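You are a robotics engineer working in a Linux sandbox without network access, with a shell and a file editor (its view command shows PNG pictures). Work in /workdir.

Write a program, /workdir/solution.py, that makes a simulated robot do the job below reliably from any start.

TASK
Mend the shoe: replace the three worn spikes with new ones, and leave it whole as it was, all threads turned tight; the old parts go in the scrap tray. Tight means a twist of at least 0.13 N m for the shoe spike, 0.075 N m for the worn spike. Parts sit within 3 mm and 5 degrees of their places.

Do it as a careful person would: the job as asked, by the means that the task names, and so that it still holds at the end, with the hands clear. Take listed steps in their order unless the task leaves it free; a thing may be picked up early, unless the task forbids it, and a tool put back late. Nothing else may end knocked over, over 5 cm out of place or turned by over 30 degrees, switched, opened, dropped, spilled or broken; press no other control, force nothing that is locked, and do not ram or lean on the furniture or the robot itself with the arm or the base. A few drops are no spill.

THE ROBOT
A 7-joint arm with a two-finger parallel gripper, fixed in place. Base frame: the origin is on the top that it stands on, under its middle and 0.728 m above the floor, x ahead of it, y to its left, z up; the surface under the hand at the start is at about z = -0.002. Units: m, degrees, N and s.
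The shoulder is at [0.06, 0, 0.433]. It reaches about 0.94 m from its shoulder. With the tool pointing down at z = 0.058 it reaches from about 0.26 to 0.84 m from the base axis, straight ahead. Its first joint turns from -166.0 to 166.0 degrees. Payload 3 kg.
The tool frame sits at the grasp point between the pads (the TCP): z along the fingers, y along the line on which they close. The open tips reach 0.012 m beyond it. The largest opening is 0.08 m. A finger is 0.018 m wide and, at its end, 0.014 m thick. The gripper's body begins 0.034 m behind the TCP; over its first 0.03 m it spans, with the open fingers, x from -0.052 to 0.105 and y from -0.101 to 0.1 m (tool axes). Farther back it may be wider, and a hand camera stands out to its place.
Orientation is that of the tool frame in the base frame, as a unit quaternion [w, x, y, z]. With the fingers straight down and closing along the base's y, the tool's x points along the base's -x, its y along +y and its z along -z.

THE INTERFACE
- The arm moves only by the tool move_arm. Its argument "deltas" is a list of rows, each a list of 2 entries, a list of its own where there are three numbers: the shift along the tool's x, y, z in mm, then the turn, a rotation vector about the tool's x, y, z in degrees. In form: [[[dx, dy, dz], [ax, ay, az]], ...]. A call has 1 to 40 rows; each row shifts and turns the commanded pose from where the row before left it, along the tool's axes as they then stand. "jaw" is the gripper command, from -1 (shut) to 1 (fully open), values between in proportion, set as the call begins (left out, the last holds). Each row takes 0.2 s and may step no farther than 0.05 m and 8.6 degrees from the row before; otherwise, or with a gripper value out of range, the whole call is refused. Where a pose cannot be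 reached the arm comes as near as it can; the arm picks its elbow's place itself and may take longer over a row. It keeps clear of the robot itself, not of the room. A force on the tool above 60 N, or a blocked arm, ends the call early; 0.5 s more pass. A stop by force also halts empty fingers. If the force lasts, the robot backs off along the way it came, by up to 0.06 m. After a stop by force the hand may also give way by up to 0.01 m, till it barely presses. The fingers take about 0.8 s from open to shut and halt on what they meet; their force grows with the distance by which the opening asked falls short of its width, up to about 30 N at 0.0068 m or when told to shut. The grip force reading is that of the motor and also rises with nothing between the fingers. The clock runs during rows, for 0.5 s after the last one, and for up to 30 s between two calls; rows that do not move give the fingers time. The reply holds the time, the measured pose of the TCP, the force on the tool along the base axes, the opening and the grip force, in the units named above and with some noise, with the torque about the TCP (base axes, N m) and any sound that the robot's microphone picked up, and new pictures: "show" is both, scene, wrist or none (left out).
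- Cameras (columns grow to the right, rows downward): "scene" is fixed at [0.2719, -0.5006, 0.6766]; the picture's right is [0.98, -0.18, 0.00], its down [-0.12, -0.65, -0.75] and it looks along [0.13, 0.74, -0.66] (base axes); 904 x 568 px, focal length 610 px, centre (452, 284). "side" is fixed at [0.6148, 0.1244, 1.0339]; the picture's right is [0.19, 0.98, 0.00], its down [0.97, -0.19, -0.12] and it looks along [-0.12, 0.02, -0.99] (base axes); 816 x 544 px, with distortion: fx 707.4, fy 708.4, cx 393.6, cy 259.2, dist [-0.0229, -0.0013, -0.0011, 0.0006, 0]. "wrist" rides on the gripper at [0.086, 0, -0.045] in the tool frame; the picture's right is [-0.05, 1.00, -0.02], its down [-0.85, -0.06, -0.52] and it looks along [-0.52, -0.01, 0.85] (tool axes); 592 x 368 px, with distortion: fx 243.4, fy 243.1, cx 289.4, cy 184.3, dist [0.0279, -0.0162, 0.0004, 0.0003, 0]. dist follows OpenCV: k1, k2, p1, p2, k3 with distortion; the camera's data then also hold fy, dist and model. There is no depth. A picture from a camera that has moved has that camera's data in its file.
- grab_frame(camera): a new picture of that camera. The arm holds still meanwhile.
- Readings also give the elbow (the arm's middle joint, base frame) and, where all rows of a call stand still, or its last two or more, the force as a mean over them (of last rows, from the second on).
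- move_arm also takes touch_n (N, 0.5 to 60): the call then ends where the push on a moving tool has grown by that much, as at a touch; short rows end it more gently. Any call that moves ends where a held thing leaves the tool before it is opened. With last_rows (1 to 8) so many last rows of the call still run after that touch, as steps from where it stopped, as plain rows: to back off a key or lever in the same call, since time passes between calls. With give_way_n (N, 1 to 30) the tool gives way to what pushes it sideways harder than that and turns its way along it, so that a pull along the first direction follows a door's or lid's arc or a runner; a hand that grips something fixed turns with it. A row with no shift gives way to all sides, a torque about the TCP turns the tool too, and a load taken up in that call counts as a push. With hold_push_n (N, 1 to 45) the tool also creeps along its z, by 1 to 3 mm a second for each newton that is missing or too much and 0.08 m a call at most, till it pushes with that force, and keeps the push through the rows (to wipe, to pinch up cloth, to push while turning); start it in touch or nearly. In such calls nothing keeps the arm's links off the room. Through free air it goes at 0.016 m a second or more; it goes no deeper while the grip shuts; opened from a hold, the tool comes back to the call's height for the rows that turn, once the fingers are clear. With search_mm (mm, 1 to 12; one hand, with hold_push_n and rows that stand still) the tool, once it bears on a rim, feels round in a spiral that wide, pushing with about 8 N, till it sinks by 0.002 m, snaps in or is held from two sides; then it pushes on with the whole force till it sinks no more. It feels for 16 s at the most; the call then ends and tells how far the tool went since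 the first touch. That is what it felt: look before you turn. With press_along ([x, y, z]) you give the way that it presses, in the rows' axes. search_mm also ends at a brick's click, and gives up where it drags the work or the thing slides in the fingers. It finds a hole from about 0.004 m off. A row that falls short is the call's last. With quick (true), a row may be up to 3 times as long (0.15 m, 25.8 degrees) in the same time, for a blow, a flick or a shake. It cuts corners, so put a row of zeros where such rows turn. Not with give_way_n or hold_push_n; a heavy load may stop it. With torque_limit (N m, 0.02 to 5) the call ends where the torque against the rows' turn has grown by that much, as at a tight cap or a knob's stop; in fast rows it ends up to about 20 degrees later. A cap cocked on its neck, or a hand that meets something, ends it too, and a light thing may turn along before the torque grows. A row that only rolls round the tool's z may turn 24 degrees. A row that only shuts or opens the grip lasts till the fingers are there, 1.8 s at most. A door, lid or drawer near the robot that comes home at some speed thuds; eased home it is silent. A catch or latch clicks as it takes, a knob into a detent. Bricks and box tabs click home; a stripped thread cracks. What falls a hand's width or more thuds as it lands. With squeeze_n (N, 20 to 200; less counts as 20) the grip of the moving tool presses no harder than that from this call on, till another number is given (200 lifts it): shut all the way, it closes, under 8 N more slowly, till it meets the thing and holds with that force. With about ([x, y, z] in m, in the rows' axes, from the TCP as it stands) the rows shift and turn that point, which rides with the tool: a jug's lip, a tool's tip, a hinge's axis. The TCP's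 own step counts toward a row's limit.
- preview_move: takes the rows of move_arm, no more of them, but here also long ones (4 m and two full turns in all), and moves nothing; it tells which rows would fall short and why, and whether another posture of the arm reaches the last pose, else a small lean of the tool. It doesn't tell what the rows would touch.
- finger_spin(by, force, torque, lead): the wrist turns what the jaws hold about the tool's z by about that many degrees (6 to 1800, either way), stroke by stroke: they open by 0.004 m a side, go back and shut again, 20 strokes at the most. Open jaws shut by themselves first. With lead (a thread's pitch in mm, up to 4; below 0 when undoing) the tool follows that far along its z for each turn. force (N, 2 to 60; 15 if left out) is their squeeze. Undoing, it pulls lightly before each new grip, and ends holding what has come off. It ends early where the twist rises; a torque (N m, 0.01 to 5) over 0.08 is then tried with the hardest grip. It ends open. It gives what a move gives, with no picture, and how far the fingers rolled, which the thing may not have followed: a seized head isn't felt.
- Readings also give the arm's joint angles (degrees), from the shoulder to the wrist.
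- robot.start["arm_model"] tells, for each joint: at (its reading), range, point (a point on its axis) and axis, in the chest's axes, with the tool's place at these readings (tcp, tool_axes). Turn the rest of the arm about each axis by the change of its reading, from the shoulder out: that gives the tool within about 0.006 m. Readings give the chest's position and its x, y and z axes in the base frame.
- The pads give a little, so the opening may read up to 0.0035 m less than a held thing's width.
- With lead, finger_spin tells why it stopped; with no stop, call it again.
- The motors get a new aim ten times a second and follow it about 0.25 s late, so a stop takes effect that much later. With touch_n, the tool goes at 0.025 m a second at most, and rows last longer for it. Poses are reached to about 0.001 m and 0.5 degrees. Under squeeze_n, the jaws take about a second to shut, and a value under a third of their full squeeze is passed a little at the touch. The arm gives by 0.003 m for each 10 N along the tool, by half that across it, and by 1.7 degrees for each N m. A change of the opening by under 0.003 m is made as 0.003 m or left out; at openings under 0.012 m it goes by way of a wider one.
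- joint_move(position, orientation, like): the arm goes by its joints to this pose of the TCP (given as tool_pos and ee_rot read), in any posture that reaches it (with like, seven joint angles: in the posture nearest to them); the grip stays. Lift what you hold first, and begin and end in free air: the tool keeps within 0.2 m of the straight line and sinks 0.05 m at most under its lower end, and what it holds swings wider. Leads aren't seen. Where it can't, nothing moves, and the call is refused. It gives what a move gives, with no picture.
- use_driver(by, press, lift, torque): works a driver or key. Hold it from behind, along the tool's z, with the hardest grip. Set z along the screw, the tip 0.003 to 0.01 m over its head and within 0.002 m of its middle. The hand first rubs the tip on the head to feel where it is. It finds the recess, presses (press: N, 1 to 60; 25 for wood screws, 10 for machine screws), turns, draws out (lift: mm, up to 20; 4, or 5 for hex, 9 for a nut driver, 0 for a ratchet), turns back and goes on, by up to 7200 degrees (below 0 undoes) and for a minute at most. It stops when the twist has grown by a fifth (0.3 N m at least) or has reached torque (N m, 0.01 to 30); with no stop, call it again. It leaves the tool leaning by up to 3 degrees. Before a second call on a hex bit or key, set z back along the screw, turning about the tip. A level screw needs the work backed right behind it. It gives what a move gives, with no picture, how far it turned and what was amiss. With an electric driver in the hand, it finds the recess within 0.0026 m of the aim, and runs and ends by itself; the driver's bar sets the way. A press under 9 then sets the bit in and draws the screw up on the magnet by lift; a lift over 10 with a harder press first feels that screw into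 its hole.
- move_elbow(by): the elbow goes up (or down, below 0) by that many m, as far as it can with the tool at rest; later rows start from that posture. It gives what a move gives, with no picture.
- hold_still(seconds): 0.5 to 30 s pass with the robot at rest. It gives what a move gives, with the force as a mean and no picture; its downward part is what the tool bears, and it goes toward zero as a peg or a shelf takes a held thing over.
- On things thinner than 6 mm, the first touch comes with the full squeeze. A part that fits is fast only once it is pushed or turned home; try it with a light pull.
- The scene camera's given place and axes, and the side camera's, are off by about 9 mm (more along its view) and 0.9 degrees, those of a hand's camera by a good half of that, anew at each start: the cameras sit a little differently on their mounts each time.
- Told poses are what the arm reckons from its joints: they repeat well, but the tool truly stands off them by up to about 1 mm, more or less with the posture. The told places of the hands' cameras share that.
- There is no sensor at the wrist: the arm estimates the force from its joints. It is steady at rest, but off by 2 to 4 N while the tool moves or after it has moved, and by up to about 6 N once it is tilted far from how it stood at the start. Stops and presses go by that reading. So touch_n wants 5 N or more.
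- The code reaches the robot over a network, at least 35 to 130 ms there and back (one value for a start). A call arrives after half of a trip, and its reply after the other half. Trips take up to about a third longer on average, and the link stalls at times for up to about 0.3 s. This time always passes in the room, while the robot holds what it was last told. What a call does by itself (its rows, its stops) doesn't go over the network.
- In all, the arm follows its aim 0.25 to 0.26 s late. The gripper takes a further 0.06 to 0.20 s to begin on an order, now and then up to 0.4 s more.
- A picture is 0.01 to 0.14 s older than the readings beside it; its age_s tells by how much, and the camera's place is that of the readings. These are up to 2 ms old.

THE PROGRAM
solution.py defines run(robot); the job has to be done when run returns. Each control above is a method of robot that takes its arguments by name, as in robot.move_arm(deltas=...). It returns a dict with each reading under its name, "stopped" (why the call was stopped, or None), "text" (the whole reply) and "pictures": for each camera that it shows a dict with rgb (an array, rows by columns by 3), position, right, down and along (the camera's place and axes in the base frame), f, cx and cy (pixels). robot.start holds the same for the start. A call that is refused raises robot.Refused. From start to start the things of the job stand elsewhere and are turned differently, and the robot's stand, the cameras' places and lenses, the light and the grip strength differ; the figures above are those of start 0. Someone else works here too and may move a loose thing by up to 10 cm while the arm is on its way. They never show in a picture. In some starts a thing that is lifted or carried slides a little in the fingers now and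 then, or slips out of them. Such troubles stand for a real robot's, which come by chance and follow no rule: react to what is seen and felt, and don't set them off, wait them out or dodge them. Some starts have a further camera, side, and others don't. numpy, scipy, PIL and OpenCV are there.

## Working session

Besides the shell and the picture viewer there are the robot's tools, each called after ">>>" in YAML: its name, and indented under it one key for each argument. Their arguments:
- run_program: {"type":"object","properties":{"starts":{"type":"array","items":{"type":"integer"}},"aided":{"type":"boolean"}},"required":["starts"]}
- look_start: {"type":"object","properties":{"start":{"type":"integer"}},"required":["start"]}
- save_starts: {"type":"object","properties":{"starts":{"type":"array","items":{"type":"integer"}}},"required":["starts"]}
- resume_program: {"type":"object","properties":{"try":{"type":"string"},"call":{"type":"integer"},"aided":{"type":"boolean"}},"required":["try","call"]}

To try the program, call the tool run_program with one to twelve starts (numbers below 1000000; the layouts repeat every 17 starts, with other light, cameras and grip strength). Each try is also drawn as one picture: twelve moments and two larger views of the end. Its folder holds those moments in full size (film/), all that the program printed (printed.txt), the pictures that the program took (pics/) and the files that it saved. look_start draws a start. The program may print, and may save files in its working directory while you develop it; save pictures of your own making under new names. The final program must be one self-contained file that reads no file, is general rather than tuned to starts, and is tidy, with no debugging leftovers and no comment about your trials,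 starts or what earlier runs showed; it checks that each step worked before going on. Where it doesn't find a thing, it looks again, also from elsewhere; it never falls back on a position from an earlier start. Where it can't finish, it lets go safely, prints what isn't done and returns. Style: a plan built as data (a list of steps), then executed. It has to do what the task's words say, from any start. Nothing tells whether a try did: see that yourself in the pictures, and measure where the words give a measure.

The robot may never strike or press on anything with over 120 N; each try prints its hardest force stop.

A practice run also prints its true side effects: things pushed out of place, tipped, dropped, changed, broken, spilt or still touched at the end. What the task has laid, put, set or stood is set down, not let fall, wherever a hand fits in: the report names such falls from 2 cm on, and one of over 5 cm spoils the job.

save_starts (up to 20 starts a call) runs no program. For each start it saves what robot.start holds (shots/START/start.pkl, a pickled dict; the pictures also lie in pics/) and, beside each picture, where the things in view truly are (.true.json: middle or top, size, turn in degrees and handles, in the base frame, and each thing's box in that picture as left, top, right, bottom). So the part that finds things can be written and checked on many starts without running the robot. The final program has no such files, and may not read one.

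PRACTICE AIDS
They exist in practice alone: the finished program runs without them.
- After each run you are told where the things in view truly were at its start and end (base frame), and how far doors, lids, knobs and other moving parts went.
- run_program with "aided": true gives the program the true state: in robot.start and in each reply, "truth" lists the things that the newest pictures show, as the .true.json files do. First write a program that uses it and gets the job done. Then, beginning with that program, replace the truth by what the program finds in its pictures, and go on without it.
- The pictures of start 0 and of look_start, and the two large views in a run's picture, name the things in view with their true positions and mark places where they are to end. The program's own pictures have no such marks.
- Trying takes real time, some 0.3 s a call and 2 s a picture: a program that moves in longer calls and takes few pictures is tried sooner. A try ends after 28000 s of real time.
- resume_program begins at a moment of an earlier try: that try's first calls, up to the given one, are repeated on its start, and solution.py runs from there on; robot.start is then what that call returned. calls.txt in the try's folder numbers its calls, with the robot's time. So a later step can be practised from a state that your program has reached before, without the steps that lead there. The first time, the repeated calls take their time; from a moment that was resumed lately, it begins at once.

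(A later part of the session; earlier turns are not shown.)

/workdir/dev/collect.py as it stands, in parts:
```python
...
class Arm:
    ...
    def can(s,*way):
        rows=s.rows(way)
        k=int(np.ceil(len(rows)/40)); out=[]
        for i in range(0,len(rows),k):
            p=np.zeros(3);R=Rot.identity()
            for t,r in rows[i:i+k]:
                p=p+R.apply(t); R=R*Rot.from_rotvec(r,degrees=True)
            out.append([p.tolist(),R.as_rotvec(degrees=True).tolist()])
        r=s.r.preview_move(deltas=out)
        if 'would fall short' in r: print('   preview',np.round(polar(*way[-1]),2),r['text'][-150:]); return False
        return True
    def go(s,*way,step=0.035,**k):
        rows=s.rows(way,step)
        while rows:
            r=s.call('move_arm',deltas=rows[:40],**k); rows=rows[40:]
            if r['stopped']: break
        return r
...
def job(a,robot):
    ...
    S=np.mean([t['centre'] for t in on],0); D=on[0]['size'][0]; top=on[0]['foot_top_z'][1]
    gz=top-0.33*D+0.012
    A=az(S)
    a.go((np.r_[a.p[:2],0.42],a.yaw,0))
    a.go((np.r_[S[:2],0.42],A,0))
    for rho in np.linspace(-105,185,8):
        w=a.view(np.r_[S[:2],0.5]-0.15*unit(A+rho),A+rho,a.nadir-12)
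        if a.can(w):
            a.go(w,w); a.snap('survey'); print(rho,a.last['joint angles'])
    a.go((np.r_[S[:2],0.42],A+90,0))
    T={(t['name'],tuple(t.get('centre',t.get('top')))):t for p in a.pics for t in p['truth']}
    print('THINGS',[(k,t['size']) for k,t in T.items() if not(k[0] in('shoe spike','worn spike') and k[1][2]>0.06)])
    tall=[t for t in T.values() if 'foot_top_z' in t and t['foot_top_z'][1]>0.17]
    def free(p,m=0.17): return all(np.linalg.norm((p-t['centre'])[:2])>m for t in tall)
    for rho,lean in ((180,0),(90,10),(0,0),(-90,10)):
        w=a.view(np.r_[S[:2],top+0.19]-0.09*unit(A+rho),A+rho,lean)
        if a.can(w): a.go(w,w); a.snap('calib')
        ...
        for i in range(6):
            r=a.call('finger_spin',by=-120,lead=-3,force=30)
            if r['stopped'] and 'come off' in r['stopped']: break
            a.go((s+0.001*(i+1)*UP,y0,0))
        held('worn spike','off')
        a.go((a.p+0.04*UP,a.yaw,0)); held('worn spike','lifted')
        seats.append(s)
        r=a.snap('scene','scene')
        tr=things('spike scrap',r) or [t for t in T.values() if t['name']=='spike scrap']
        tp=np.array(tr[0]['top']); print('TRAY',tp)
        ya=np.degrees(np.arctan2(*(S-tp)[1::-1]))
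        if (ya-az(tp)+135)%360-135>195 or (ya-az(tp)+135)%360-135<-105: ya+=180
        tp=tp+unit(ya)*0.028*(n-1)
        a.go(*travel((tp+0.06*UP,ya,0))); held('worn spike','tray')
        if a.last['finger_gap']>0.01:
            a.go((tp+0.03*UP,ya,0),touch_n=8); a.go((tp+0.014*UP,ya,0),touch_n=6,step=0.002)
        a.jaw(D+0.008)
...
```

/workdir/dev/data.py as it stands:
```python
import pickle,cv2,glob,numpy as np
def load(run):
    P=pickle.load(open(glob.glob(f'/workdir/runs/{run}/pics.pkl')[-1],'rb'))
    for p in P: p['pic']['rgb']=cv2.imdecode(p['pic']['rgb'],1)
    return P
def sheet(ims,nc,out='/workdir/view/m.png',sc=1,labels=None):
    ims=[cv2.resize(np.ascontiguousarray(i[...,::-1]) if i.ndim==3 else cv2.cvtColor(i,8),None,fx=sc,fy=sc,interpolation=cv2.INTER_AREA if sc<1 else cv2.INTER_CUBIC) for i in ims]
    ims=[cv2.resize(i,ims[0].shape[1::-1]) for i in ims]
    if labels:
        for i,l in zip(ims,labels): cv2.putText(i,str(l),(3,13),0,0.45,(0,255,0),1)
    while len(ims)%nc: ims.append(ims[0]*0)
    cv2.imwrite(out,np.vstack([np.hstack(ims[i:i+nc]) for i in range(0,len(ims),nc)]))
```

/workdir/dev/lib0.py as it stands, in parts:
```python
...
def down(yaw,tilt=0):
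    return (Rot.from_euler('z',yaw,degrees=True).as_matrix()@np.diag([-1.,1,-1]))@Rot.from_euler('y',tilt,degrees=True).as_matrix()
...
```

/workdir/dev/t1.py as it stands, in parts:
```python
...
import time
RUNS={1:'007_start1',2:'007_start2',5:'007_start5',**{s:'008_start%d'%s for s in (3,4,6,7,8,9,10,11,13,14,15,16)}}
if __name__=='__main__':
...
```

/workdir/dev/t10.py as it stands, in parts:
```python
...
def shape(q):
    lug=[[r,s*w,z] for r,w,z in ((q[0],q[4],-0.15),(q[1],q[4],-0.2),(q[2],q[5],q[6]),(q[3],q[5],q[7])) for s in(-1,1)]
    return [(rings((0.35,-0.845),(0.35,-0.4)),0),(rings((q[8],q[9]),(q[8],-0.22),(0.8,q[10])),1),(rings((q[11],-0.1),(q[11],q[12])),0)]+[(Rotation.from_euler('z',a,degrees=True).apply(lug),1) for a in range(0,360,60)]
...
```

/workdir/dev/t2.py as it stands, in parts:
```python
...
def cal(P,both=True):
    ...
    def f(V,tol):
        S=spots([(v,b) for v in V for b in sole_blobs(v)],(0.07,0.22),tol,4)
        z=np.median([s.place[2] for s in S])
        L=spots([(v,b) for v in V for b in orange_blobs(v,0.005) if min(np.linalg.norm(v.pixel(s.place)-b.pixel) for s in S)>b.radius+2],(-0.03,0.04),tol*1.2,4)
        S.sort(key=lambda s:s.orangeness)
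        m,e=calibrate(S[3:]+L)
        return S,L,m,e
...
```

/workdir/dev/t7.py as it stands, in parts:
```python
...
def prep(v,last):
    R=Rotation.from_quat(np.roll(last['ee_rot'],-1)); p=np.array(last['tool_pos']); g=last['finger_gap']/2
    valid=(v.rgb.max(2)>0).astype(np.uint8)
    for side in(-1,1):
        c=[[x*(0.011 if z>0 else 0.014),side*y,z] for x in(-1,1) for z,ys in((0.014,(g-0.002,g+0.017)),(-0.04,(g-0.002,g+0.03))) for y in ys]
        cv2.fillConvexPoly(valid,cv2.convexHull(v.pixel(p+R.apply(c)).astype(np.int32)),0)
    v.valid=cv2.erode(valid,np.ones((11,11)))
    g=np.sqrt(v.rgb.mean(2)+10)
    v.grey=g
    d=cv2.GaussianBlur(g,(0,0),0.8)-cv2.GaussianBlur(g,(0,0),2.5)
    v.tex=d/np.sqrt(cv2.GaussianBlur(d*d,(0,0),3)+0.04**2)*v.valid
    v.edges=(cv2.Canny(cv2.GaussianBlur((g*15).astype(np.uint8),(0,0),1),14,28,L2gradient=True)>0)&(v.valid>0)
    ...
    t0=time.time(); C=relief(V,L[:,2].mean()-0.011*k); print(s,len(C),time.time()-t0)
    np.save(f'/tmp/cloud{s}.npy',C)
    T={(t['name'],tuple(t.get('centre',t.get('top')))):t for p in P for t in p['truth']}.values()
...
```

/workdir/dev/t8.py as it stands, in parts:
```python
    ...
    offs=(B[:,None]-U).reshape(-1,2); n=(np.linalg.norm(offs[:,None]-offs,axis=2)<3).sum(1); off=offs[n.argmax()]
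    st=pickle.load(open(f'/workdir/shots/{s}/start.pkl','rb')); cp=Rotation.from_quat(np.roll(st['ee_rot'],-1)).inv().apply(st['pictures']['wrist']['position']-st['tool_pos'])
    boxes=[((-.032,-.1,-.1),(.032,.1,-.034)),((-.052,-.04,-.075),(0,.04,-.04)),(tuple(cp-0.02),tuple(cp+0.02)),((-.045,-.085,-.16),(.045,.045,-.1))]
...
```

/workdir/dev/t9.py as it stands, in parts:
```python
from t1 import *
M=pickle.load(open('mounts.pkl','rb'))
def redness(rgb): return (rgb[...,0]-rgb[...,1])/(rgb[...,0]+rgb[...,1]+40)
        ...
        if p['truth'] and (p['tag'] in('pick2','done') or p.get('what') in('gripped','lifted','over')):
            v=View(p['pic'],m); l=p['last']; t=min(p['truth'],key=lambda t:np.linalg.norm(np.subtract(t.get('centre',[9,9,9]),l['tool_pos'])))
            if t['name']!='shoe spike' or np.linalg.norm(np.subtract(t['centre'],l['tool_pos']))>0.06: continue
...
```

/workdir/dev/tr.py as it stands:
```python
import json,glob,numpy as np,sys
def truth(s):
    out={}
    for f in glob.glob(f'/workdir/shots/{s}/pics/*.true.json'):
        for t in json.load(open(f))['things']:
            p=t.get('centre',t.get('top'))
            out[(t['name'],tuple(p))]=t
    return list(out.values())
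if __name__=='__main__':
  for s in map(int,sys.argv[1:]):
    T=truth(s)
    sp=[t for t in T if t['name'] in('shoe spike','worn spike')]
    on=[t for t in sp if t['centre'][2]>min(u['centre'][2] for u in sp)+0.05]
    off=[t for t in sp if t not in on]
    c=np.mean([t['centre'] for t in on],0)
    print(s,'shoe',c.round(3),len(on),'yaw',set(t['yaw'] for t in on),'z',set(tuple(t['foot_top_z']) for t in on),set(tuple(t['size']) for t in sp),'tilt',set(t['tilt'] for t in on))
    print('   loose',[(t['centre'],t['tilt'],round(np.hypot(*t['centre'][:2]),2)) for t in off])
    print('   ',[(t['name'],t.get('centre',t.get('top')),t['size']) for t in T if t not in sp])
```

```bash
cd /workdir/dev && mkdir -p old && cp p0_head.py p1_vis.py t*.py old/ && cat > p0_head.py <<'E'
"""Mend the shoe: unscrew the worn spikes, lay them in the scrap tray and screw new ones in.

Lengths are in metres and angles in degrees. A spike's place is the middle of its head.
"""
import heapq
from collections import namedtuple
from dataclasses import dataclass
from itertools import combinations, islice, product

import cv2
import numpy as np
from scipy.optimize import least_squares
from scipy.spatial import ConvexHull, cKDTree
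from scipy.spatial.transform import Rotation

UP = np.array([0.0, 0.0, 1.0])
import pickle, time, traceback  # dev
np.set_printoptions(suppress=True, precision=4, linewidth=200)  # dev
DEV = dict(pics=[], file=None, clock=0)  # dev
def log(*a): print('%6.1f %4.0f' % (DEV['clock'], time.process_time()), *a, file=DEV['file'], flush=True)  # dev


class Trouble(Exception):
    """A step did not work out."""


def heading(degrees):
    return np.array([np.cos(np.radians(degrees)), np.sin(np.radians(degrees)), 0.0])


def bearing(vector):
    return np.degrees(np.arctan2(vector[1], vector[0]))


def at_height(point, z):
    return np.array([point[0], point[1], z])


def apart(a, b):
    """Distance as seen from above."""
    return np.linalg.norm((np.asarray(a) - b)[..., :2], axis=-1)


def angle_between(a, b):
    return np.degrees(np.arccos(np.clip(np.dot(a, b), -1, 1)))


def circle(radius, z=0.0, count=18):
    return np.array([radius * heading(360 * i / count) + z * UP for i in range(count)])


def corners(box):
    return np.array(list(product(*box)))
E
cat > p1_vis.py <<'E'
from p0_head import *  # part
# ---------------------------------------------------------------- pictures

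USUAL_RADIUS = 0.0115
USUAL_SOLE_HEIGHT = 0.14
MOUNT_SPREAD = np.array([0.004, 0.004, 0.006, 0.008, 0.008, 0.008])


class View:
    """An undistorted picture with the place and axes (right, down, along) of its camera."""

    def __init__(self, picture, mount=(0.0,) * 6, pose=None):
        self.pose = pose
        self.f = picture["f"]
        self.lens = np.array([[self.f, 0, picture["cx"]], [0, picture.get("fy", self.f), picture["cy"]], [0, 0, 1]])
        self.rgb = np.asarray(picture["rgb"], np.float32)
        self.usable = np.ones(self.rgb.shape[:2], np.uint8)
        if "dist" in picture:
            distortion = np.asarray(picture["dist"], float)
            self.rgb, self.usable = (cv2.undistort(image, self.lens, distortion) for image in (self.rgb, self.usable))
        self.size = self.rgb.shape[1::-1]
        self.told_place = np.asarray(picture["position"], float)
        self.told_turn = Rotation.from_matrix(np.column_stack([picture[k] for k in ("right", "down", "along")]))
        self.correct(mount)

    def correct(self, mount):
        """Apply the error of the camera's mount: a shift and a turn in its own axes."""
        self.place = self.told_place + self.told_turn.apply(mount[:3])
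        self.axes = (self.told_turn * Rotation.from_rotvec(mount[3:])).as_matrix()

    def hide(self, body):
        cv2.fillConvexPoly(self.usable, cv2.convexHull(self.pixel(body).astype(np.int32)), 0)

    def depth(self, points):
        return (points - self.place) @ self.axes[:, 2]

    def pixel(self, points):
        seen = (points - self.place) @ self.axes @ self.lens.T
        return seen[..., :2] / np.maximum(seen[..., 2:], 1e-4)

    def ray(self, pixels):
        pixels = np.asarray(pixels, float)
        rays = np.concatenate([pixels, np.ones_like(pixels[..., :1])], -1) @ np.linalg.inv(self.lens).T @ self.axes.T
        return rays / np.linalg.norm(rays, axis=-1, keepdims=True)

    def on_level(self, pixels, z):
        rays = self.ray(pixels)
        return self.place + rays * ((z - self.place[2]) / np.minimum(rays[..., 2], -1e-3))[..., None]

    def from_level(self, z):
        """The homography that takes (x, y) on a level plane to pixels."""
        return self.lens @ self.axes.T @ np.column_stack([[1, 0, 0], [0, 1, 0], z * UP - self.place])

    def nearest_in_line(self, point, expected):
        """Of all places that look the same as the point, the one nearest to the expected place."""
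        ray = self.ray(self.pixel(point))
        return point + ray * (ray @ (expected - point))

    def patch(self, pixel, half):
        return cv2.getRectSubPix(self.rgb, (2 * half + 1,) * 2, tuple(np.clip(pixel, 0, self.size).tolist()))

    def colours(self, points):
        """The colours seen at points in the room, and which of them are in plain view."""
        pixels = self.pixel(points)
        within = np.all((pixels >= 0) & (pixels < self.size), axis=1)
        return sample(self.rgb, pixels), within & (sample(self.usable, pixels) > 0)


def sample(image, pixels):
    pixels = np.asarray(pixels, np.float32)[None]
    return cv2.remap(image, pixels, None, cv2.INTER_LINEAR, borderMode=cv2.BORDER_REPLICATE)[0]


def warmth(rgb):
    """High on orange and tan, near zero on grey, below zero on blue."""
    return (rgb[..., 0] - rgb[..., 2]) / (rgb[..., 0] + rgb[..., 2] + 25)


def orangeness(rgb):
    """High on bright orange alone."""
    red, green, blue = np.moveaxis(rgb, -1, 0)
    return (red - 0.8 * green - 0.2 * blue) / (red + green + 130)


def redness(rgb):
    """Sets orange off from wood, in light and shade alike."""
    return (rgb[..., 0] - rgb[..., 1]) / (rgb[..., 0] + rgb[..., 1] + 40)


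def outlines(image, level):
    """The outer borders of the patches that lie above a level, each with its area."""
    found, _ = cv2.findContours((image > level).astype(np.uint8), cv2.RETR_LIST, cv2.CHAIN_APPROX_NONE)
    areas = [-cv2.contourArea(outline, oriented=True) for outline in found]
    return [(outline[:, 0], area) for outline, area in zip(found, areas) if area >= 12]


# ---------------------------------------------------------------- spikes from afar

Blob = namedtuple("Blob", "view pixel radius inside around")


def blobs(view, image, levels, z, contrast):
    """Patches of a spike's size, were they at height z, in which the image exceeds its surroundings."""
    image = cv2.GaussianBlur(image, (0, 0), 0.7)
    round_about = circle(1.0, count=24)[:, :2]
    found = []
    for level in levels:
        for outline, area in outlines(image, level):
            middle, reach = cv2.minEnclosingCircle(outline)
            size = np.sqrt(area / np.pi) + 0.5
            if size < 0.68 * reach:
                continue
            inner, outer = middle + 0.7 * (outline - middle), middle + (1.15 * reach + 2) * round_about
            high, low = np.median(sample(image, inner)), np.median(sample(image, outer))
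            if high < low + contrast or outer.min() < -2 or np.any(outer.max(0) > np.add(view.size, 1)):
                continue
            if 0.6 < size * view.depth(view.on_level(middle, z)) / (view.f * USUAL_RADIUS) < 1.45:
                colours = (np.median(sample(view.rgb, pixels), 0) for pixels in (inner, outer))
                found.append((abs(level - (high + low) / 2), Blob(view, outline.mean(0), size, *colours)))
    kept = []
    for _, blob in sorted(found, key=lambda entry: entry[0]):
        if all(np.linalg.norm(blob.pixel - other.pixel) > other.radius for other in kept):
            kept.append(blob)
    return kept


def sole_blobs(view, z=USUAL_SOLE_HEIGHT):
    """Spikes of either colour against the grey sole."""
    return [blob for blob in blobs(view, warmth(view.rgb), np.arange(0.0, 0.45, 0.05), z, 0.17)
            if warmth(blob.around) < 0.14 and warmth(blob.inside) > 0.12]


def orange_blobs(view, z):
    return [blob for blob in blobs(view, orangeness(view.rgb), np.arange(0.08, 0.3, 0.015), z, 0.033)
            if orangeness(blob.inside) > 0.13]


def changed_blobs(view, earlier, z):
    """Patches of a spike's size that differ from an earlier picture taken from the same place."""
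    to_earlier = earlier.from_level(z) @ np.linalg.inv(view.from_level(z))
    before = cv2.warpPerspective(earlier.rgb, to_earlier, view.size, flags=cv2.INTER_LINEAR | cv2.WARP_INVERSE_MAP)
    ratio = cv2.GaussianBlur(np.log((view.rgb + 20) / (before + 20)), (0, 0), 1.5)
    change = np.linalg.norm(ratio - np.median(ratio, (0, 1)), axis=2) * view.usable
    return blobs(view, change, np.geomspace(0.06, 1.0, 14), z, 0.07)


def button(blob):
    """The pixel of the dark button in a spike's middle."""
    half = int(1.2 * blob.radius) + 2
    red = cv2.resize(blob.view.patch(blob.pixel, half)[..., 0], None, fx=5, fy=5, interpolation=cv2.INTER_CUBIC)
    width = 2 * int(2.2 * blob.radius) + 1
    dip = cv2.morphologyEx(red, cv2.MORPH_BLACKHAT, cv2.getStructuringElement(cv2.MORPH_ELLIPSE, (width, width)))
    offsets = (np.indices(dip.shape)[::-1].transpose(1, 2, 0) - 2) / 5 - half
    smooth = cv2.GaussianBlur(dip, (0, 0), 0.7 * blob.radius) * (np.linalg.norm(offsets, axis=2) < 0.45 * blob.radius)
    middle = offsets.reshape(-1, 2)[smooth.argmax()]
    for _ in range(3):
        near = np.linalg.norm(offsets - middle, axis=2) < 0.4 * blob.radius
        weight = np.clip(dip[near] / max(dip[near].max(), 1e-6) - 0.35, 1e-9, 0.4)
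        middle = weight @ offsets[near] / weight.sum()
    return blob.pixel + middle


@dataclass(eq=False)
class Spot:
    """A point in the room with the blobs that show it."""
    place: np.ndarray
    blobs: list

    @property
    def orangeness(self):
        return np.median([orangeness(blob.inside) for blob in self.blobs])

    @property
    def radius(self):
        return np.median([blob.radius * blob.view.depth(self.place) / blob.view.f for blob in self.blobs])


def crossing(origins, rays):
    """The point nearest to a bundle of rays; leading axes hold several bundles."""
    across = np.eye(3) - rays[..., :, None] * rays[..., None, :]
    return np.linalg.solve(across.sum(-3) + 1e-9 * np.eye(3), (across @ origins[..., None]).sum(-3))[..., 0]


def spots(seen, heights, tolerance, least):
    """The points within a range of heights on which the blobs of at least so many views agree, surest first."""
    numbers = np.unique([id(blob.view) for blob in seen], return_inverse=True)[1]
    pairs = [[i, j] for i, j in combinations(range(len(seen)), 2) if numbers[i] != numbers[j]]
    if not pairs:
        return []
    origins = np.array([blob.view.place for blob in seen])
    rays = np.array([blob.view.ray(blob.pixel) for blob in seen])
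    points = crossing(origins[pairs], rays[pairs])
    gaps = np.linalg.norm(np.cross(points[:, None] - origins[pairs], rays[pairs]), axis=2).sum(1)
    points = points[(points[:, 2] > heights[0]) & (points[:, 2] < heights[1]) & (gaps < tolerance)]
    misses = np.linalg.norm(np.cross(points[:, None] - origins, rays), axis=2) / tolerance
    votes = np.where(misses < 1, 1 - 0.5 * misses, 0)
    of_view = [np.flatnonzero(numbers == number) for number in np.unique(numbers)]
    found = []
    while len(points):
        best = votes[sum(votes[:, group].max(1) for group in of_view).argmax()]
        members = [group[best[group].argmax()] for group in of_view if best[group].any()]
        if len(members) < least:
            break
        spot = Spot(crossing(origins[members], rays[members]), [seen[i] for i in members])
        if all(apart(spot.place, other.place) > 1.5 * USUAL_RADIUS for other in found):
            found.append(spot)
        votes[:, members] = 0
    return found


def calibrate(marks, felt_height=None):
    """The wrist camera's mount error, from the buttons of spikes seen from many sides.

    The marks' places are refined along with it; felt_height is that of the first mark, where it is known by touch.
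    """
    seen = {}
    for number, mark in enumerate(marks):
        for blob in mark.blobs:
            if blob.view.ray(blob.pixel)[2] < -0.7:
                seen.setdefault(blob.view, []).append([number, *button(blob)])
    seen = {view: np.array(rows) for view, rows in seen.items()}
    guess = np.concatenate([np.zeros(6)] + [mark.place for mark in marks])

    def misses(unknowns):
        mount, places = unknowns[:6], unknowns[6:].reshape(-1, 3)
        errors = [0.3 * mount / MOUNT_SPREAD, unknowns - guess]
        if felt_height is not None:
            errors.append([(places[0, 2] - felt_height) / 0.0007])
        for view, rows in seen.items():
            view.correct(mount)
            off = (view.pixel(places[rows[:, 0].astype(int)]) - rows[:, 1:]).ravel()
            errors.append(off / (1 + 4 * off ** 2) ** 0.3)
        return np.concatenate(errors)

    best = least_squares(misses, guess, x_scale=0.001, max_nfev=25).x
    log('calibrate', len(marks), best[:6] * 1000, 'px', np.median(np.abs(misses(best))))  # dev
    for mark, place in zip(marks, best[6:].reshape(-1, 3)):
        mark.place = place
    return best[:6]


# ---------------------------------------------------------------- a new spike from close by

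# The parts of a new spike in units of its radius, each with 1 where it is orange.
HEAD_TOP, STEM_END = 0.385, 0.865
STEM = np.vstack([circle(0.33, -STEM_END), circle(0.33, -0.43)]), 0
DISC = np.vstack([circle(1.0, -0.43), circle(1.0, -0.22), circle(0.8, -0.08)]), 1
LUG = [[r, side * half_width, z] for side in (-1, 1)
       for r, half_width, z in ((0.49, 0.2, -0.15), (0.98, 0.2, -0.2), (0.84, 0.15, 0.42), (1.01, 0.15, 0.34))]
CROWN = [(Rotation.from_euler("z", a, degrees=True).apply(LUG), 1) for a in range(0, 360, 60)]
CROWN.append((np.vstack([circle(0.21, -0.1), circle(0.21, 0.15)]), 0))

Match = namedtuple("Match", "likeness place axis")


def drawing(view, place, axes, radius, pixel, half):
    """Where a new spike would show orange in the patch round a pixel."""
    canvas = np.zeros((4 * (2 * half + 1),) * 2, np.uint8)
    eye = (view.place - place) @ axes
    crown = sorted(CROWN, key=lambda part: part[0].mean(0)[:2] @ eye[:2])
    for points, shade in [STEM, DISC, *crown] if eye[2] > 0 else [*crown, DISC, STEM]:
        drawn = 4 * (view.pixel(place + radius * points @ axes.T) - pixel + half) + 1.5
        cv2.fillConvexPoly(canvas, cv2.convexHull((16 * drawn).astype(np.int32)), 255 * shade, shift=4)
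    small = cv2.resize(canvas, None, fx=0.25, fy=0.25, interpolation=cv2.INTER_AREA)
    return cv2.GaussianBlur(small.astype(np.float32) / 255, (0, 0), 0.8)


def match(view, guess, radius):
    """The place and axis of the new spike that the view shows near a guessed place."""
    pixel, size = view.pixel(guess), view.f * radius / view.depth(guess)
    half, slack = int(1.45 * size), int(0.7 * size)
    red = redness(view.patch(pixel, half + slack))
    top = np.percentile(red, 93)
    red = np.clip(red, 0.4 * top, top)
    tries = []
    for tilt, spin in product(range(0, 181, 15), range(0, 60, 15)):
        for way in np.linspace(0, 360, 1 + int(21 * np.sin(np.radians(tilt))), endpoint=False):
            axes = Rotation.from_euler("ZYZ", [way, tilt, spin], degrees=True).as_matrix()
            scores = cv2.matchTemplate(red, drawing(view, guess, axes, radius, pixel, half), cv2.TM_CCOEFF_NORMED)
            _, score, _, corner = cv2.minMaxLoc(scores)
            place = view.place + view.ray(pixel + corner - slack) * np.linalg.norm(guess - view.place)
            tries.append((score, place, axes))
    best = heapq.nlargest(3, tries, key=lambda entry: entry[0])
    return max((refine(view, place, axes, radius, half) for _, place, axes in best), key=lambda fit: fit.likeness)


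def refine(view, place, axes, radius, half):
    """Shift and turn the drawn spike until it covers the orange in the picture."""
    pixel = view.pixel(place)
    ray = view.ray(pixel)

    def moved(step):
        return place + 0.0003 * (step[:3] + 4 * ray * (ray @ step[:3])), cv2.Rodrigues(0.04 * step[3:])[0] @ axes

    def drawn(step):
        return drawing(view, *moved(step), radius, pixel, half)

    red, cover = redness(view.patch(pixel, half)), drawn(np.zeros(6))
    high, low = np.median(red[cover > 0.7]), np.percentile(red[cover < 0.02], 80)
    if high < low + 0.02:
        return Match(0.0, place, axes[:, 2])
    orange = cv2.GaussianBlur(np.clip(1.6 * (red - low) / (high - low) - 0.3, 0, 1), (0, 0), 0.7)
    for _ in range(10):
        slopes = np.column_stack([(drawn(step) - drawn(-step)).ravel() / 2 for step in np.eye(6)])
        step = np.linalg.lstsq(slopes, (orange - cover).ravel().astype(float), rcond=0.01)[0]
        place, axes = moved(np.clip(step, -2, 2))
        cover = drawn(np.zeros(6))
    return Match(np.corrcoef(orange.ravel(), cover.ravel())[0, 1], place, axes[:, 2])


# ---------------------------------------------------------------- the scrap tray

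TRAY_RIM, TRAY_FLOOR = 0.023, 0.003


@dataclass(eq=False)
class Tray:
    """The blue square tray: its middle at table height, half its width, its turn and its warmth."""
    middle: np.ndarray
    half: float
    turn: float
    shade: float

    def points(self, local, height):
        return self.middle + np.asarray(local) @ [heading(self.turn), heading(self.turn + 90)] + height * UP

    def border(self, inset, height):
        ways = circle(1.0, count=80)[:, :2]
        return self.points((self.half - inset) * ways / np.linalg.norm(ways, 8, axis=1, keepdims=True), height)

    def is_blue(self, colours):
        return warmth(colours) < 0.3 * self.shade

    def stands_in(self, view):
        colours, shown = view.colours(self.border(0.009, TRAY_RIM / 2))
        return shown.sum() > 20 and self.is_blue(colours[shown]).mean() > 0.75

    def contents(self, views):
        """Points, 3 mm apart, on what lies in the tray."""
        line = np.arange(0.009 - self.half, self.half - 0.009, 0.003)
        grid = self.points(list(product(line, line)), 0.011)
        votes = sum(shown * np.where(self.is_blue(colours), -1, 1)
                    for colours, shown in (view.colours(grid) for view in views))
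        taken = (votes > 0).reshape(len(line), -1).astype(np.uint8)
        return grid[cv2.morphologyEx(taken, cv2.MORPH_OPEN, np.ones((3, 3)), borderValue=0).ravel() > 0]


def blue_squares(view, table):
    image = cv2.GaussianBlur(-warmth(view.rgb), (0, 0), 1.0)
    found = []
    for level in np.arange(0.05, 0.5, 0.05):
        for outline, area in outlines(image, level):
            if area < 400 or area < 0.8 * cv2.contourArea(cv2.convexHull(outline)):
                continue
            hull = cv2.convexHull(view.on_level(outline, table + 0.7 * TRAY_RIM)[:, :2].astype(np.float32))
            middle, sides, turn = cv2.minAreaRect(hull)
            if max(0.08, 0.82 * max(sides)) < min(sides) < 0.15 and cv2.contourArea(hull) > 0.89 * np.prod(sides):
                shade = -np.median(sample(image, 0.8 * outline + 0.2 * outline.mean(0)))
                found.append(Tray(at_height(middle, table), min(sides) / 2, turn, shade))
    return found


def find_tray(views, table):
    """The blue square on which the views agree, or None."""
    squares = [square for view in views for square in blue_squares(view, table)]
    groups = [[other for other in squares if apart(square.middle, other.middle) < 0.015] for square in squares]
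    group = max(groups, key=len, default=[])
    if len(group) < 2:
        return None
    middle, half, shade = (np.median([getattr(square, name) for square in group], 0)
                           for name in ("middle", "half", "shade"))
    return Tray(middle, half, bearing(sum(heading(4 * square.turn) for square in group)) / 4, shade)
E
cat > p2_room.py <<'E'
from p1_vis import *  # part
# ---------------------------------------------------------------- what stands in the way

PEDESTAL = ((-0.2, 0.165), (-0.235, 0.235), (0.115,))
TALLEST = 0.42


def grain(view):
    """A view's texture with its contrast evened out, and the rows and columns of its edges."""
    usable = cv2.erode(view.usable, np.ones((11, 11)))
    grey = np.sqrt(view.rgb.mean(2) + 10)
    detail = cv2.GaussianBlur(grey, (0, 0), 0.8) - cv2.GaussianBlur(grey, (0, 0), 2.5)
    edges = cv2.Canny(cv2.GaussianBlur((15 * grey).astype(np.uint8), (0, 0), 1), 14, 28, L2gradient=True)
    return usable * detail / np.sqrt(cv2.GaussianBlur(detail ** 2, (0, 0), 3) + 0.0016), np.nonzero(edges * usable)


def edge_points(view, others, grains):
    """The view's edges in space: each lies at the height at which the other views look most like it."""
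    texture, edges = grains[view]
    eye, base = view.place[2], np.median([apart(other.place, view.place) for other in others])
    nearness = np.arange(1 / (eye + 0.8), 1 / max(0.12, eye - TALLEST), 1.5 / (view.f * base))
    alike = np.zeros((len(nearness), len(others), len(edges[0])), np.float32)
    for (i, z), (j, other) in product(enumerate(eye - 1 / nearness), enumerate(others)):
        warped = cv2.warpPerspective(grains[other][0], other.from_level(z) @ np.linalg.inv(view.from_level(z)),
                                     view.size, flags=cv2.INTER_LINEAR | cv2.WARP_INVERSE_MAP)
        shared, whole = (cv2.blur(image, (11, 11))[edges] for image in (warped * texture, warped ** 2 + texture ** 2))
        alike[i, j] = 2 * shared / (whole + 0.1)
    total = np.maximum(alike, 0.3).sum(1)
    best, each = 1 + total[1:-1].argmax(0), np.arange(total.shape[1])
    below, peak, above = (total[best + step, each] for step in (-1, 0, 1))
    rival = np.max(total * (np.abs(np.arange(len(nearness))[:, None] - best) > 3), axis=0)
    sure = ((alike[best, :, each] > 0.7).sum(1) >= 2) & (peak > rival + 0.15)
    between = best + np.clip((above - below) / (4 * peak - 2 * above - 2 * below + 1e-6), -0.5, 0.5)
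    heights = eye - 1 / np.interp(between, np.arange(len(nearness)), nearness)
    return view.on_level(np.column_stack(edges[::-1])[sure], heights[sure])


def relief(views):
    """The edge points on which at least two of a set of views, taken at about one height, agree."""
    if len(views) < 3:
        return np.empty((0, 3))
    grains = {view: grain(view) for view in views}
    clouds = [edge_points(view, sorted(views, key=lambda other: apart(other.place, view.place))[1:5], grains)
              for view in views]
    points, reach = np.vstack(clouds), 0.018 * views[0].place[2]
    support = sum(cKDTree(cloud).query(points, k=3, distance_upper_bound=reach)[0][:, -1] < 1 for cloud in clouds)
    return points[support >= 2]


def columns(tops, table):
    """Fill the space under each point, down to the table."""
    tops = tops[np.argsort(-tops[:, 2])]
    layers = [tops[np.unique(np.round(tops[:, :2] / 0.005), axis=0, return_index=True)[1]]]
    coarse = tops[np.unique(np.round(tops[:, :2] / 0.008), axis=0, return_index=True)[1]]
    layers += [coarse[coarse[:, 2] > z] * [1, 1, 0] + z * UP for z in np.arange(table + 0.012, TALLEST, 0.015)]
    return np.vstack(layers)


class Room:
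    """The table's height and outline, and the tops of the things on it."""

    def __init__(self, cameras):
        self.table = 0.0
        self.tops = np.empty((0, 3))
        self.ground = np.empty((0, 3))
        self.edges = np.array([[0.0, 0.0, -1.0]])
        plate = corners([np.linspace(*PEDESTAL[0], 25), np.linspace(*PEDESTAL[1], 32), PEDESTAL[2]])
        housings = [camera + corners([(-0.05, 0.0, 0.05)] * 3) for camera in cameras]
        self.fixed = np.vstack([plate, plate - 0.04 * UP, plate - 0.08 * UP, *housings])
        self.solid = self.fixed

    def forget(self, middle, radius, height):
        """Drop what was known of the things round a place, up to a height."""
        self.tops = self.tops[(apart(self.tops, middle) > radius) | (self.tops[:, 2] > height)]

    def learn(self, views):
        points = relief(views)
        if len(points):
            height = points[:, 2] - self.table
            noise = 0.004 + 0.04 * (views[0].place[2] - self.table) ** 2
            self.tops = np.vstack([self.tops, points[height > noise]])
            self.ground = np.vstack([self.ground, points[np.abs(height) < noise]])
        if len(self.ground) > 20:
            self.edges = ConvexHull(self.ground[:, :2]).equations
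        self.solid = np.vstack([self.fixed, columns(self.tops, self.table)])

    def around(self, place, radius):
        """The obstacles near a place, without the thing of that radius that is to be handled there."""
        own = (apart(self.tops, place) < radius) & (self.tops[:, 2] < place[2] + 0.028)
        points = np.vstack([self.fixed, columns(self.tops[~own], self.table)])
        return points[apart(points, place) < 0.36]

    def overhang(self, points):
        """How far each point lies beyond the part of the table that was seen; below zero within it."""
        return (points[:, :2] @ self.edges[:, :2].T + self.edges[:, 2]).max(1)
E
cat > p3_arm.py <<'E'
from p2_room import *  # part
# ---------------------------------------------------------------- the arm

SHOULDER = np.array([0.06, 0.0, 0.433])
FINGERTIP = 0.012
WIDE_OPEN = 0.08
STILL = [[0, 0, 0], [0, 0, 0]]
# The hand as boxes (x, y and z range in the tool frame): body, rear housing, camera with its stalk, flange.
HAND = np.array([[(-0.026, 0.026), (-0.102, 0.102), (-0.1, -0.034)],
                 [(-0.052, 0.0), (-0.02, 0.02), (-0.095, -0.05)],
                 [(0.0, 0.109), (-0.023, 0.023), (-0.095, -0.038)],
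                 [(-0.04, 0.04), (-0.095, 0.04), (-0.15, -0.1)]])
LEAST_ROOM, AMPLE_ROOM = 0.003, 0.025
TOUCH_N, GUARD_N = 6, 12


@dataclass(frozen=True, eq=False)
class Pose:
    """The tool's place, its yaw about the vertical and its lean about the line on which the fingers close.

    The wrist camera sits opposite to heading(yaw); a lean above zero lifts it and makes it look more steeply down.
    """
    place: np.ndarray
    yaw: float
    lean: float = 0.0

    @staticmethod
    def putting(local, target, yaw, lean=0.0):
        """The pose that brings a point of the tool frame to the target."""
        return Pose(target - Pose(target, yaw, lean).axes @ local, yaw, lean)

    @staticmethod
    def from_polar(reach, azimuth, z, twist, lean):
        return Pose(at_height(SHOULDER + reach * heading(azimuth), z), azimuth + twist, lean)

    @property
    def polar(self):
        azimuth = bearing(self.place - SHOULDER)
        twist = (self.yaw - azimuth + 135) % 360 - 135
        return np.array([apart(self.place, SHOULDER), azimuth, self.place[2], twist, self.lean])

    @property
    def axes(self):
        cos, sin, _ = heading(self.lean)
        ahead = heading(self.yaw)
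        return np.column_stack([sin * UP - cos * ahead, heading(self.yaw + 90), -cos * UP - sin * ahead])

    def carry(self, local):
        return self.place + local @ self.axes.T

    def raised(self, by):
        return Pose(self.place + by * UP, self.yaw, self.lean)


def yaws(place, step=10):
    """The yaws that the last joint allows at a place."""
    return bearing(place - SHOULDER) + np.arange(-110, 201, step)


def line(start, end, step=0.025):
    """Poses from start to end, each within one row of the last, on a way that curves round the shoulder."""
    first, last = start.polar, end.polar
    change = last - first
    length = np.linalg.norm([change[0], np.radians(change[1]) * max(first[0], last[0]), change[2]])
    count = 1 + int(max(length / step, np.hypot(change[1] + change[3], change[4]) / 7.5))
    return [Pose.from_polar(*(first + change * (i + 1) / count)) for i in range(count)]


def finger_boxes(gap):
    return np.array([[(-0.009, 0.009), (-gap / 2 - 0.015, gap / 2 + 0.015), (-0.01, FINGERTIP)],
                     [(-0.011, 0.011), (-gap / 2 - 0.026, gap / 2 + 0.026), (-0.034, -0.01)]])


def box_distance(points, boxes):
    beyond = np.maximum(np.abs(points[:, None] - boxes.mean(2)) - np.ptp(boxes, axis=2) / 2, 0)
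    return np.sqrt(np.einsum("ijk,ijk->ij", beyond, beyond).min(initial=1.0))


def rod_distance(points, start, end):
    share = np.clip((points - start) @ (end - start) / np.sum((end - start) ** 2), 0, 1)
    return np.linalg.norm(points - start - share[:, None] * (end - start), axis=1).min(initial=1.0)


class Linkage:
    """The arm's geometry, for judging poses before going there."""

    def __init__(self, start):
        model, chest = start["arm_model"], np.array(start["chest position"])
        self.readings, self.limits, self.axes = (np.array(model[key], float) for key in ("at", "range", "axis"))
        self.points = np.vstack([model["point"], model["tcp"]]) + chest
        self.tool_axes = Rotation.from_quat(np.roll(start["ee_rot"], -1)).as_matrix()

    def links(self, angles):
        """A point on each joint's axis and the tool's place, the joints' axes, and the tool's axes."""
        points, axes, tool_axes = self.points.copy(), self.axes.copy(), self.tool_axes
        for i, change in enumerate(np.radians(angles - self.readings)):
            turn = cv2.Rodrigues(axes[i] * change)[0]
            points[i:], axes[i:] = (points[i:] - points[i]) @ turn.T + points[i], axes[i:] @ turn.T
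            tool_axes = turn @ tool_axes
        return points, axes, tool_axes

    def posture(self, pose):
        """Joint angles for a pose, with the elbow up and the wrist far from flipping over; None if there are none."""
        _, azimuth, _, twist, _ = pose.polar
        angles = np.array([azimuth, 10, 0, 115, 0, 55, -twist], float)
        for _ in range(25):
            points, axes, tool_axes = self.links(angles)
            miss = np.concatenate([pose.place - points[7], 0.3 * cv2.Rodrigues(pose.axes @ tool_axes.T)[0][:, 0]])
            if np.linalg.norm(miss) < 0.001:
                within = np.all((angles > self.limits[:, 0] + 1) & (angles < self.limits[:, 1] - 1))
                return angles if within and abs(angles[4]) < 80 else None
            slopes = np.vstack([np.cross(axes, points[7] - points[:7]).T, 0.3 * axes.T]) * [1, 1, 0, 1, 1, 1, 1]
            step = np.degrees(slopes.T @ np.linalg.solve(slopes @ slopes.T + 1e-4 * np.eye(6), miss))
            angles += step * min(1, 20 / np.abs(step).max())
        return None

    def clearance(self, pose, angles, obstacles):
        """The distance from the wrist and the forearm to the nearest obstacle."""
        points, axes, _ = self.links(angles)
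        flange, knuckle = pose.carry(np.array([[0, 0, -0.145], [0, 0, -0.22]]))
        elbow, wrist, fork = points[3], points[5], points[5] + 0.075 * axes[5]
        rods = (flange, knuckle, 0.046), (knuckle, wrist, 0.052), (wrist, fork, 0.056), (fork, elbow, 0.056)
        high = obstacles[obstacles[:, 2] > min(flange[2], wrist[2], fork[2]) - 0.09]
        return min(rod_distance(high, start, end) - radius for start, end, radius in rods)


class Arm:
    """Moves the tool clear of the things in the room, and notices when the fingers lose what they hold."""

    def __init__(self, robot, room):
        self.robot, self.room, self.reading = robot, room, robot.start
        self.linkage = Linkage(robot.start)
        self.mount = np.zeros(6)
        self.carrying = False
        view = View(robot.start["pictures"]["wrist"])
        self.camera = (view.place - self.pose.place) @ self.pose.axes
        self.camera_tilt = angle_between(view.axes[:, 2], self.pose.axes[:, 2])

    @property
    def turn(self):
        return Rotation.from_quat(np.roll(self.reading["ee_rot"], -1)).as_matrix()

    @property
    def pose(self):
        turn = self.turn
        return Pose(np.array(self.reading["tool_pos"]), bearing(turn[:, 1]) - 90, bearing([-turn[2, 2], turn[2, 0]]))

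    @property
    def gap(self):
        return self.reading["finger_gap"]

    def do(self, control, **arguments):
        """Run one of the robot's controls; returns why it stopped early, or an empty text."""
        self.reading = getattr(self.robot, control)(**arguments)
        r = self.reading; DEV['clock'] = r['clock']  # dev
        ex = [l for l in r['text'].split('\n') if not l.startswith(('chest', 'elbow', 'joint', 'force:', 'clock', 'tool_pos', 'ee_rot', 'mean f', 'wrist_t', 'finger_gap', 'grip_f', 'strokes'))]  # dev
        log('   !' if ex else '   .', control, {a: len(b) if a == 'deltas' else np.round(b, 2).tolist() for a, b in arguments.items()}, r['tool_pos'], self.pose.polar[3:].round(), r['finger_gap'], r['force'], r['wrist_torque'][2], np.round(r['joint angles']).astype(int).tolist(), *ex)  # dev
        if self.carrying and self.gap < 0.003:
            self.carrying = False
            self.do("hold_still", seconds=2)
            raise Trouble("the spike slipped out of the fingers")
        return self.reading["stopped"] or ""

    def open(self, gap):
        self.carrying = False
        self.do("move_arm", deltas=[STILL], jaw=float(2 * gap / WIDE_OPEN - 1))

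    def grip(self):
        self.do("move_arm", deltas=[STILL], jaw=-1)
        self.carrying = self.gap > 0.003
        if not self.carrying:
            raise Trouble("the fingers closed on nothing")

    def look(self):
        self.do("move_arm", deltas=[STILL])
        reply = self.robot.grab_frame(camera="wrist")
        view = View(reply["pictures"]["wrist"], self.mount, self.pose)
        p = dict(reply['pictures']['wrist']); p['rgb'] = cv2.imencode('.png', p['rgb'])[1]; DEV['truth'] = reply.get('truth')  # dev
        DEV['pics'].append(dict(pic=p, truth=reply.get('truth'), mount=self.mount, last={k: v for k, v in self.reading.items() if k not in ('pictures', 'truth')})); log('   . picture', len(DEV['pics']) - 1)  # dev
        inner = 0.0 if self.carrying else self.gap / 2 - 0.002
        finger = np.vstack([corners([(-0.012, 0.012), (inner, self.gap / 2 + 0.017), (0.018,)]),
                            corners([(-0.014, 0.014), (inner, self.gap / 2 + 0.03), (-0.04,)])])
        for side in (1, -1):
            view.hide(self.pose.carry(finger * [1, side, 1]))
        return view

    # Planning

    def clearance(self, pose, obstacles, gap):
        """The room that hand and arm have in a pose; below zero where it can't be taken."""
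        local = (obstacles - pose.place) @ pose.axes
        local = local[np.all(np.abs(local - [0.03, 0, -0.07]) < [0.12, 0.14, 0.12], axis=1)]
        lowest = min(pose.carry(corners(box))[:, 2].min() for box in HAND) - self.room.table
        room = min(box_distance(local, HAND), 2 * box_distance(local, finger_boxes(gap)), 3 * lowest)
        angles = self.linkage.posture(pose) if room > 0 else None
        return -1.0 if angles is None else min(room, self.linkage.clearance(pose, angles, obstacles))

    def ranked(self, choices, obstacles, gap):
        """Of (cost, pose) choices yield the possible poses, best first; a millimetre of missing room costs 1."""
        heap = [(cost, number, False, pose) for number, (cost, pose) in enumerate(choices)]
        heapq.heapify(heap)
        while heap:
            cost, number, judged, pose = heapq.heappop(heap)
            if judged:
                log('  ranked', round(cost, 1), pose.place, pose.polar[3:].round(), 'room', round(self.clearance(pose, obstacles, gap), 4))  # dev
                yield pose
                continue
            room = self.clearance(pose, obstacles, gap)
            if room > LEAST_ROOM:
                body = pose.carry(corners([(-0.05, 0.08), (-0.1, 0.1), (-0.2, -0.04)]))
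                cost += 1000 * max(0, AMPLE_ROOM - room) + 3000 * max(0, 0.01 - room)
                cost += 100 * max(0, self.room.overhang(body).max())
                heapq.heappush(heap, (cost, number, True, pose))

    def passable(self, stops, room):
        return all(self.clearance(pose, self.room.solid, self.gap) >= room
                   for start, end in zip(stops, stops[1:]) for pose in line(start, end))

    def ascent(self, pose, height):
        """Stops from a pose to an upright one at a travelling height and at an easy reach, or None."""
        reach, azimuth, z, twist, _ = pose.polar
        top = Pose.from_polar(np.clip(reach, 0.32, 0.66), azimuth, max(height, z), twist, 0)
        room = min(self.clearance(pose, self.room.solid, self.gap), AMPLE_ROOM)
        for share in (1.0, 0.75, 0.5, 0.2):
            stops = [pose, pose.raised(share * (top.place[2] - z)), top]
            if self.passable(stops, min(room, 0.7 * room)):
                return stops
        return None

    def routes(self, target):
        """Yield lists of stops that lead to the target clear of all things, lowest first."""
        if self.passable([self.pose, target], AMPLE_ROOM):
            yield [target]
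        for height in self.room.table + np.array([0.09, 0.17, 0.21, 0.25, 0.31, 0.38, 0.46]):
            away, back = self.ascent(self.pose, height), self.ascent(target, height)
            if away and back and self.passable([away[-1], back[-1]], AMPLE_ROOM):
                yield away[1:] + back[::-1]

    def rows(self, poses):
        place, axes, rows = self.pose.place, self.turn, []
        for pose in poses:
            turn = Rotation.from_matrix(axes.T @ pose.axes).as_rotvec(degrees=True)
            rows.append([(1000 * (pose.place - place) @ axes).tolist(), turn.tolist()])
            place, axes = pose.place, pose.axes
        return rows

    def in_reach(self, stops):
        legs = [line(start, end) for start, end in zip([self.pose, *stops], stops)]
        stride = 1 + sum(map(len, legs)) // 32
        rows = self.rows([pose for leg in legs for pose in leg[::-stride][::-1]])
        reply = self.robot.preview_move(deltas=rows)
        if 'would fall short' in reply: log('  preview', stops[-1].polar, len(rows), str(reply['would fall short'])[:200])  # dev
        return "would fall short" not in reply

    # Moving

    def follow(self, target, step=0.025, **options):
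        """Go straight to the target; returns why the move stopped early, or an empty text."""
        poses = line(self.pose, target, step)
        for first in range(0, len(poses), 40):
            stopped = self.do("move_arm", deltas=self.rows(poses[first:first + 40]), **options)
            if stopped:
                return stopped
        return ""

    def move(self, target, gently=True):
        """Go straight to the target, which has to be reached without meeting anything."""
        start = self.pose
        stopped = self.follow(target, **({"touch_n": GUARD_N} if gently else {}))
        if stopped or np.linalg.norm(self.pose.place - target.place) > 0.005:
            self.follow(start, step=0.01)
            raise Trouble(f"the arm did not get to its place ({stopped or 'out of reach'})")

    def settle(self, target):
        """Take up the last fraction of a millimetre."""
        for _ in range(3):
            if np.linalg.norm(self.pose.place - target.place) > 0.0004:
                self.follow(target, step=0.005)

    def touch(self, target):
        """Creep toward the target; tells whether something was met on the way."""
        return bool(self.follow(target, step=0.001, touch_n=TOUCH_N))

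    def rise(self, by):
        self.follow(self.pose.raised(by), step=0.008)

    def visit(self, poses, above=0.0):
        """Go to the first of the poses that can be reached, stopping so far above it; returns that pose or None."""
        for pose in islice(poses, 15):
            for stops in islice(self.routes(pose.raised(above)), 2):
                if self.in_reach(stops + [pose]):
                    for stop in stops:
                        if np.any(np.abs(stop.polar - self.pose.polar) > [0.002, 0.3, 0.002, 1, 1]):
                            self.move(stop, gently=not self.passable([self.pose, stop], AMPLE_ROOM))
                    return pose
        return None
E
cat > t11.py <<'E'
from p3_arm import *
from data import *
from tr import truth
RUNS={1:'007_start1',2:'007_start2',5:'007_start5',**{s:'008_start%d'%s for s in (3,4,6,7,8,9,10,11,13,14,15,16)}}
M=pickle.load(open('mounts.pkl','rb'))
DEV['file']=open('/dev/null','w')
class Rb: pass
for s in (2,3,4,5,6,7,8,10,13,14,15,16):
    m,k,S,L=M[s]; rb=Rb(); rb.start=pickle.load(open(f'/workdir/shots/{s}/start.pkl','rb'))
    room=Room([]); room.table=L[:,2].mean()-0.0096*k; room.tops=np.load(f'/tmp/cloud{s}.npy'); room.tops=room.tops[room.tops[:,2]>room.table+0.014]; room.learn([])
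    arm=Arm(rb,room); out=[]
    V=[View(p['pic'],m) for p in load(RUNS[s]) if p['tag']=='survey']; tr=find_tray(V,room.table)
    T=[t for t in truth(s) if t['name']=='spike scrap']
    for c in list(L)+[tr.middle+0.012*UP]:
        t0=time.time(); obs=room.around(c,0.022 if len(out)<3 else 0.085)
        ch=[(0.5*abs(l)+15*(l!=0)+0.02*abs(y-yaws(c)[15]),Pose.putting(np.array([0,0,.0075]),c,y,l)) for y in yaws(c) for l in range(-25,46,5)]
        res=None
        for i,p in enumerate(islice(arm.ranked(ch,obs,0.0222*k+0.009),15)):
            arm.reading=dict(rb.start,finger_gap=0.032)
            r=next(arm.routes(p.raised(0.025)),None)
            if r: res=(i,p.polar[[0,3,4]].round(2).tolist(),round(arm.clearance(p,obs,0.032)*1000),int(arm.linkage.posture(p)[4]),round(time.time()-t0,1)); break
        out.append(res)
    print(s,*out,'tray',((tr.middle-T[0]['top'])*1000).round() if T else None,round(2*tr.half,3),T and T[0]['size'],round(tr.shade,2))
E
python t11.py
```

```text
2 (0, [0.6, 120.0, 0.0], 9, 0, 0.2) (0, [0.81, 200.05, 15.0], 28, 8, 1.0) (0, [0.33, 200.0, 0.0], 10, 0, 0.1) (0, [0.41, 50.0, 0.0], 28, 0, 0.1) tray [-0. -0. -3.] 0.103 [0.098, 0.098] -0.39
3 (0, [0.39, 40.0, 0.0], 56, 0, 0.1) (0, [0.77, 40.0, 0.0], 39, 0, 0.1) (0, [0.67, 40.0, 0.0], 56, 0, 0.1) (0, [0.33, 160.0, 0.0], 25, 0, 0.2) tray [-0. -0. -4.] 0.111 [0.104, 0.104] -0.38
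4 (0, [0.24, 130.58, -25.0], 17, 74, 0.4) (0, [0.39, 50.0, 0.0], 30, 0, 0.1) (0, [0.62, 120.0, 0.0], 9, 0, 0.2) (0, [0.81, -20.05, -15.0], 26, -8, 0.9) tray [ 1.  1. -4.] 0.12 [0.11, 0.11] -0.54
5 (0, [0.51, 40.0, 0.0], 26, 0, 0.1) (0, [0.46, 50.0, 0.0], 28, 0, 0.1) None (0, [0.66, 40.0, 0.0], 30, 0, 0.1) tray [-0.  1. -1.] 0.121 [0.115, 0.115] -0.31
6 (0, [0.32, 160.0, 0.0], 31, 0, 0.1) (0, [0.35, 140.0, 0.0], 18, 0, 0.2) None (0, [0.73, 140.0, 0.0], 23, 0, 0.2) tray [-0.  2. -3.] 0.113 [0.108, 0.108] -0.26
7 (0, [0.42, -70.0, 0.0], 29, 0, 0.1) (0, [0.46, 40.0, 0.0], 86, 0, 0.1) (0, [0.6, 0.0, 0.0], 25, 0, 0.1) (0, [0.75, 40.0, 0.0], 48, 0, 0.1) tray [ 1. -1. -4.] 0.111 [0.106, 0.106] -0.39
8 (0, [0.25, 120.0, 0.0], 29, 0, 0.1) (0, [0.41, 40.0, 0.0], 128, 0, 0.0) None (0, [0.77, 40.0, 0.0], 28, 0, 0.1) tray [ 0. -0. -4.] 0.107 [0.1, 0.1] -0.46
10 (0, [0.64, 60.0, 0.0], 24, 0, 0.1) (0, [0.43, 40.0, 0.0], 34, 0, 0.1) None (0, [0.7, 40.0, 0.0], 44, 0, 0.1) tray [ 0. -2. -2.] 0.109 [0.104, 0.104] -0.33
13 None (0, [0.73, 80.0, 0.0], 31, 0, 0.1) (0, [0.66, 200.0, 0.0], 15, 0, 0.2) (0, [0.42, 40.0, 0.0], 42, 0, 0.1) tray [-3. -0. -5.] 0.118 [0.11, 0.11] -0.39
14 (0, [0.72, 40.0, 0.0], 123, 0, 0.1) (0, [0.36, 40.2, -15.0], 9, -22, 0.4) None (0, [0.77, 40.0, 0.0], 56, 0, 0.2) tray [ 0.  1. -5.] 0.104 [0.099, 0.099] -0.38
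15 (0, [0.63, 40.0, 0.0], 8, 0, 0.2) (0, [0.6, 40.0, 0.0], 52, 0, 0.1) (0, [0.35, 70.0, 0.0], 27, 0, 0.1) (1, [0.24, 30.0, 0.0], 16, 0, 0.3) tray [ 1.  1. -3.] 0.102 [0.096, 0.096] -0.42
16 (1, [0.22, -49.26, 30.0], 3, 67, 0.6) (0, [0.33, 40.0, 0.0], 33, 0, 0.1) (0, [0.33, 90.0, 0.0], 11, 0, 0.1) (0, [0.76, 40.0, 0.0], 64, 0, 0.1) tray [-1. -1. -3.] 0.114 [0.108, 0.108] -0.43
```

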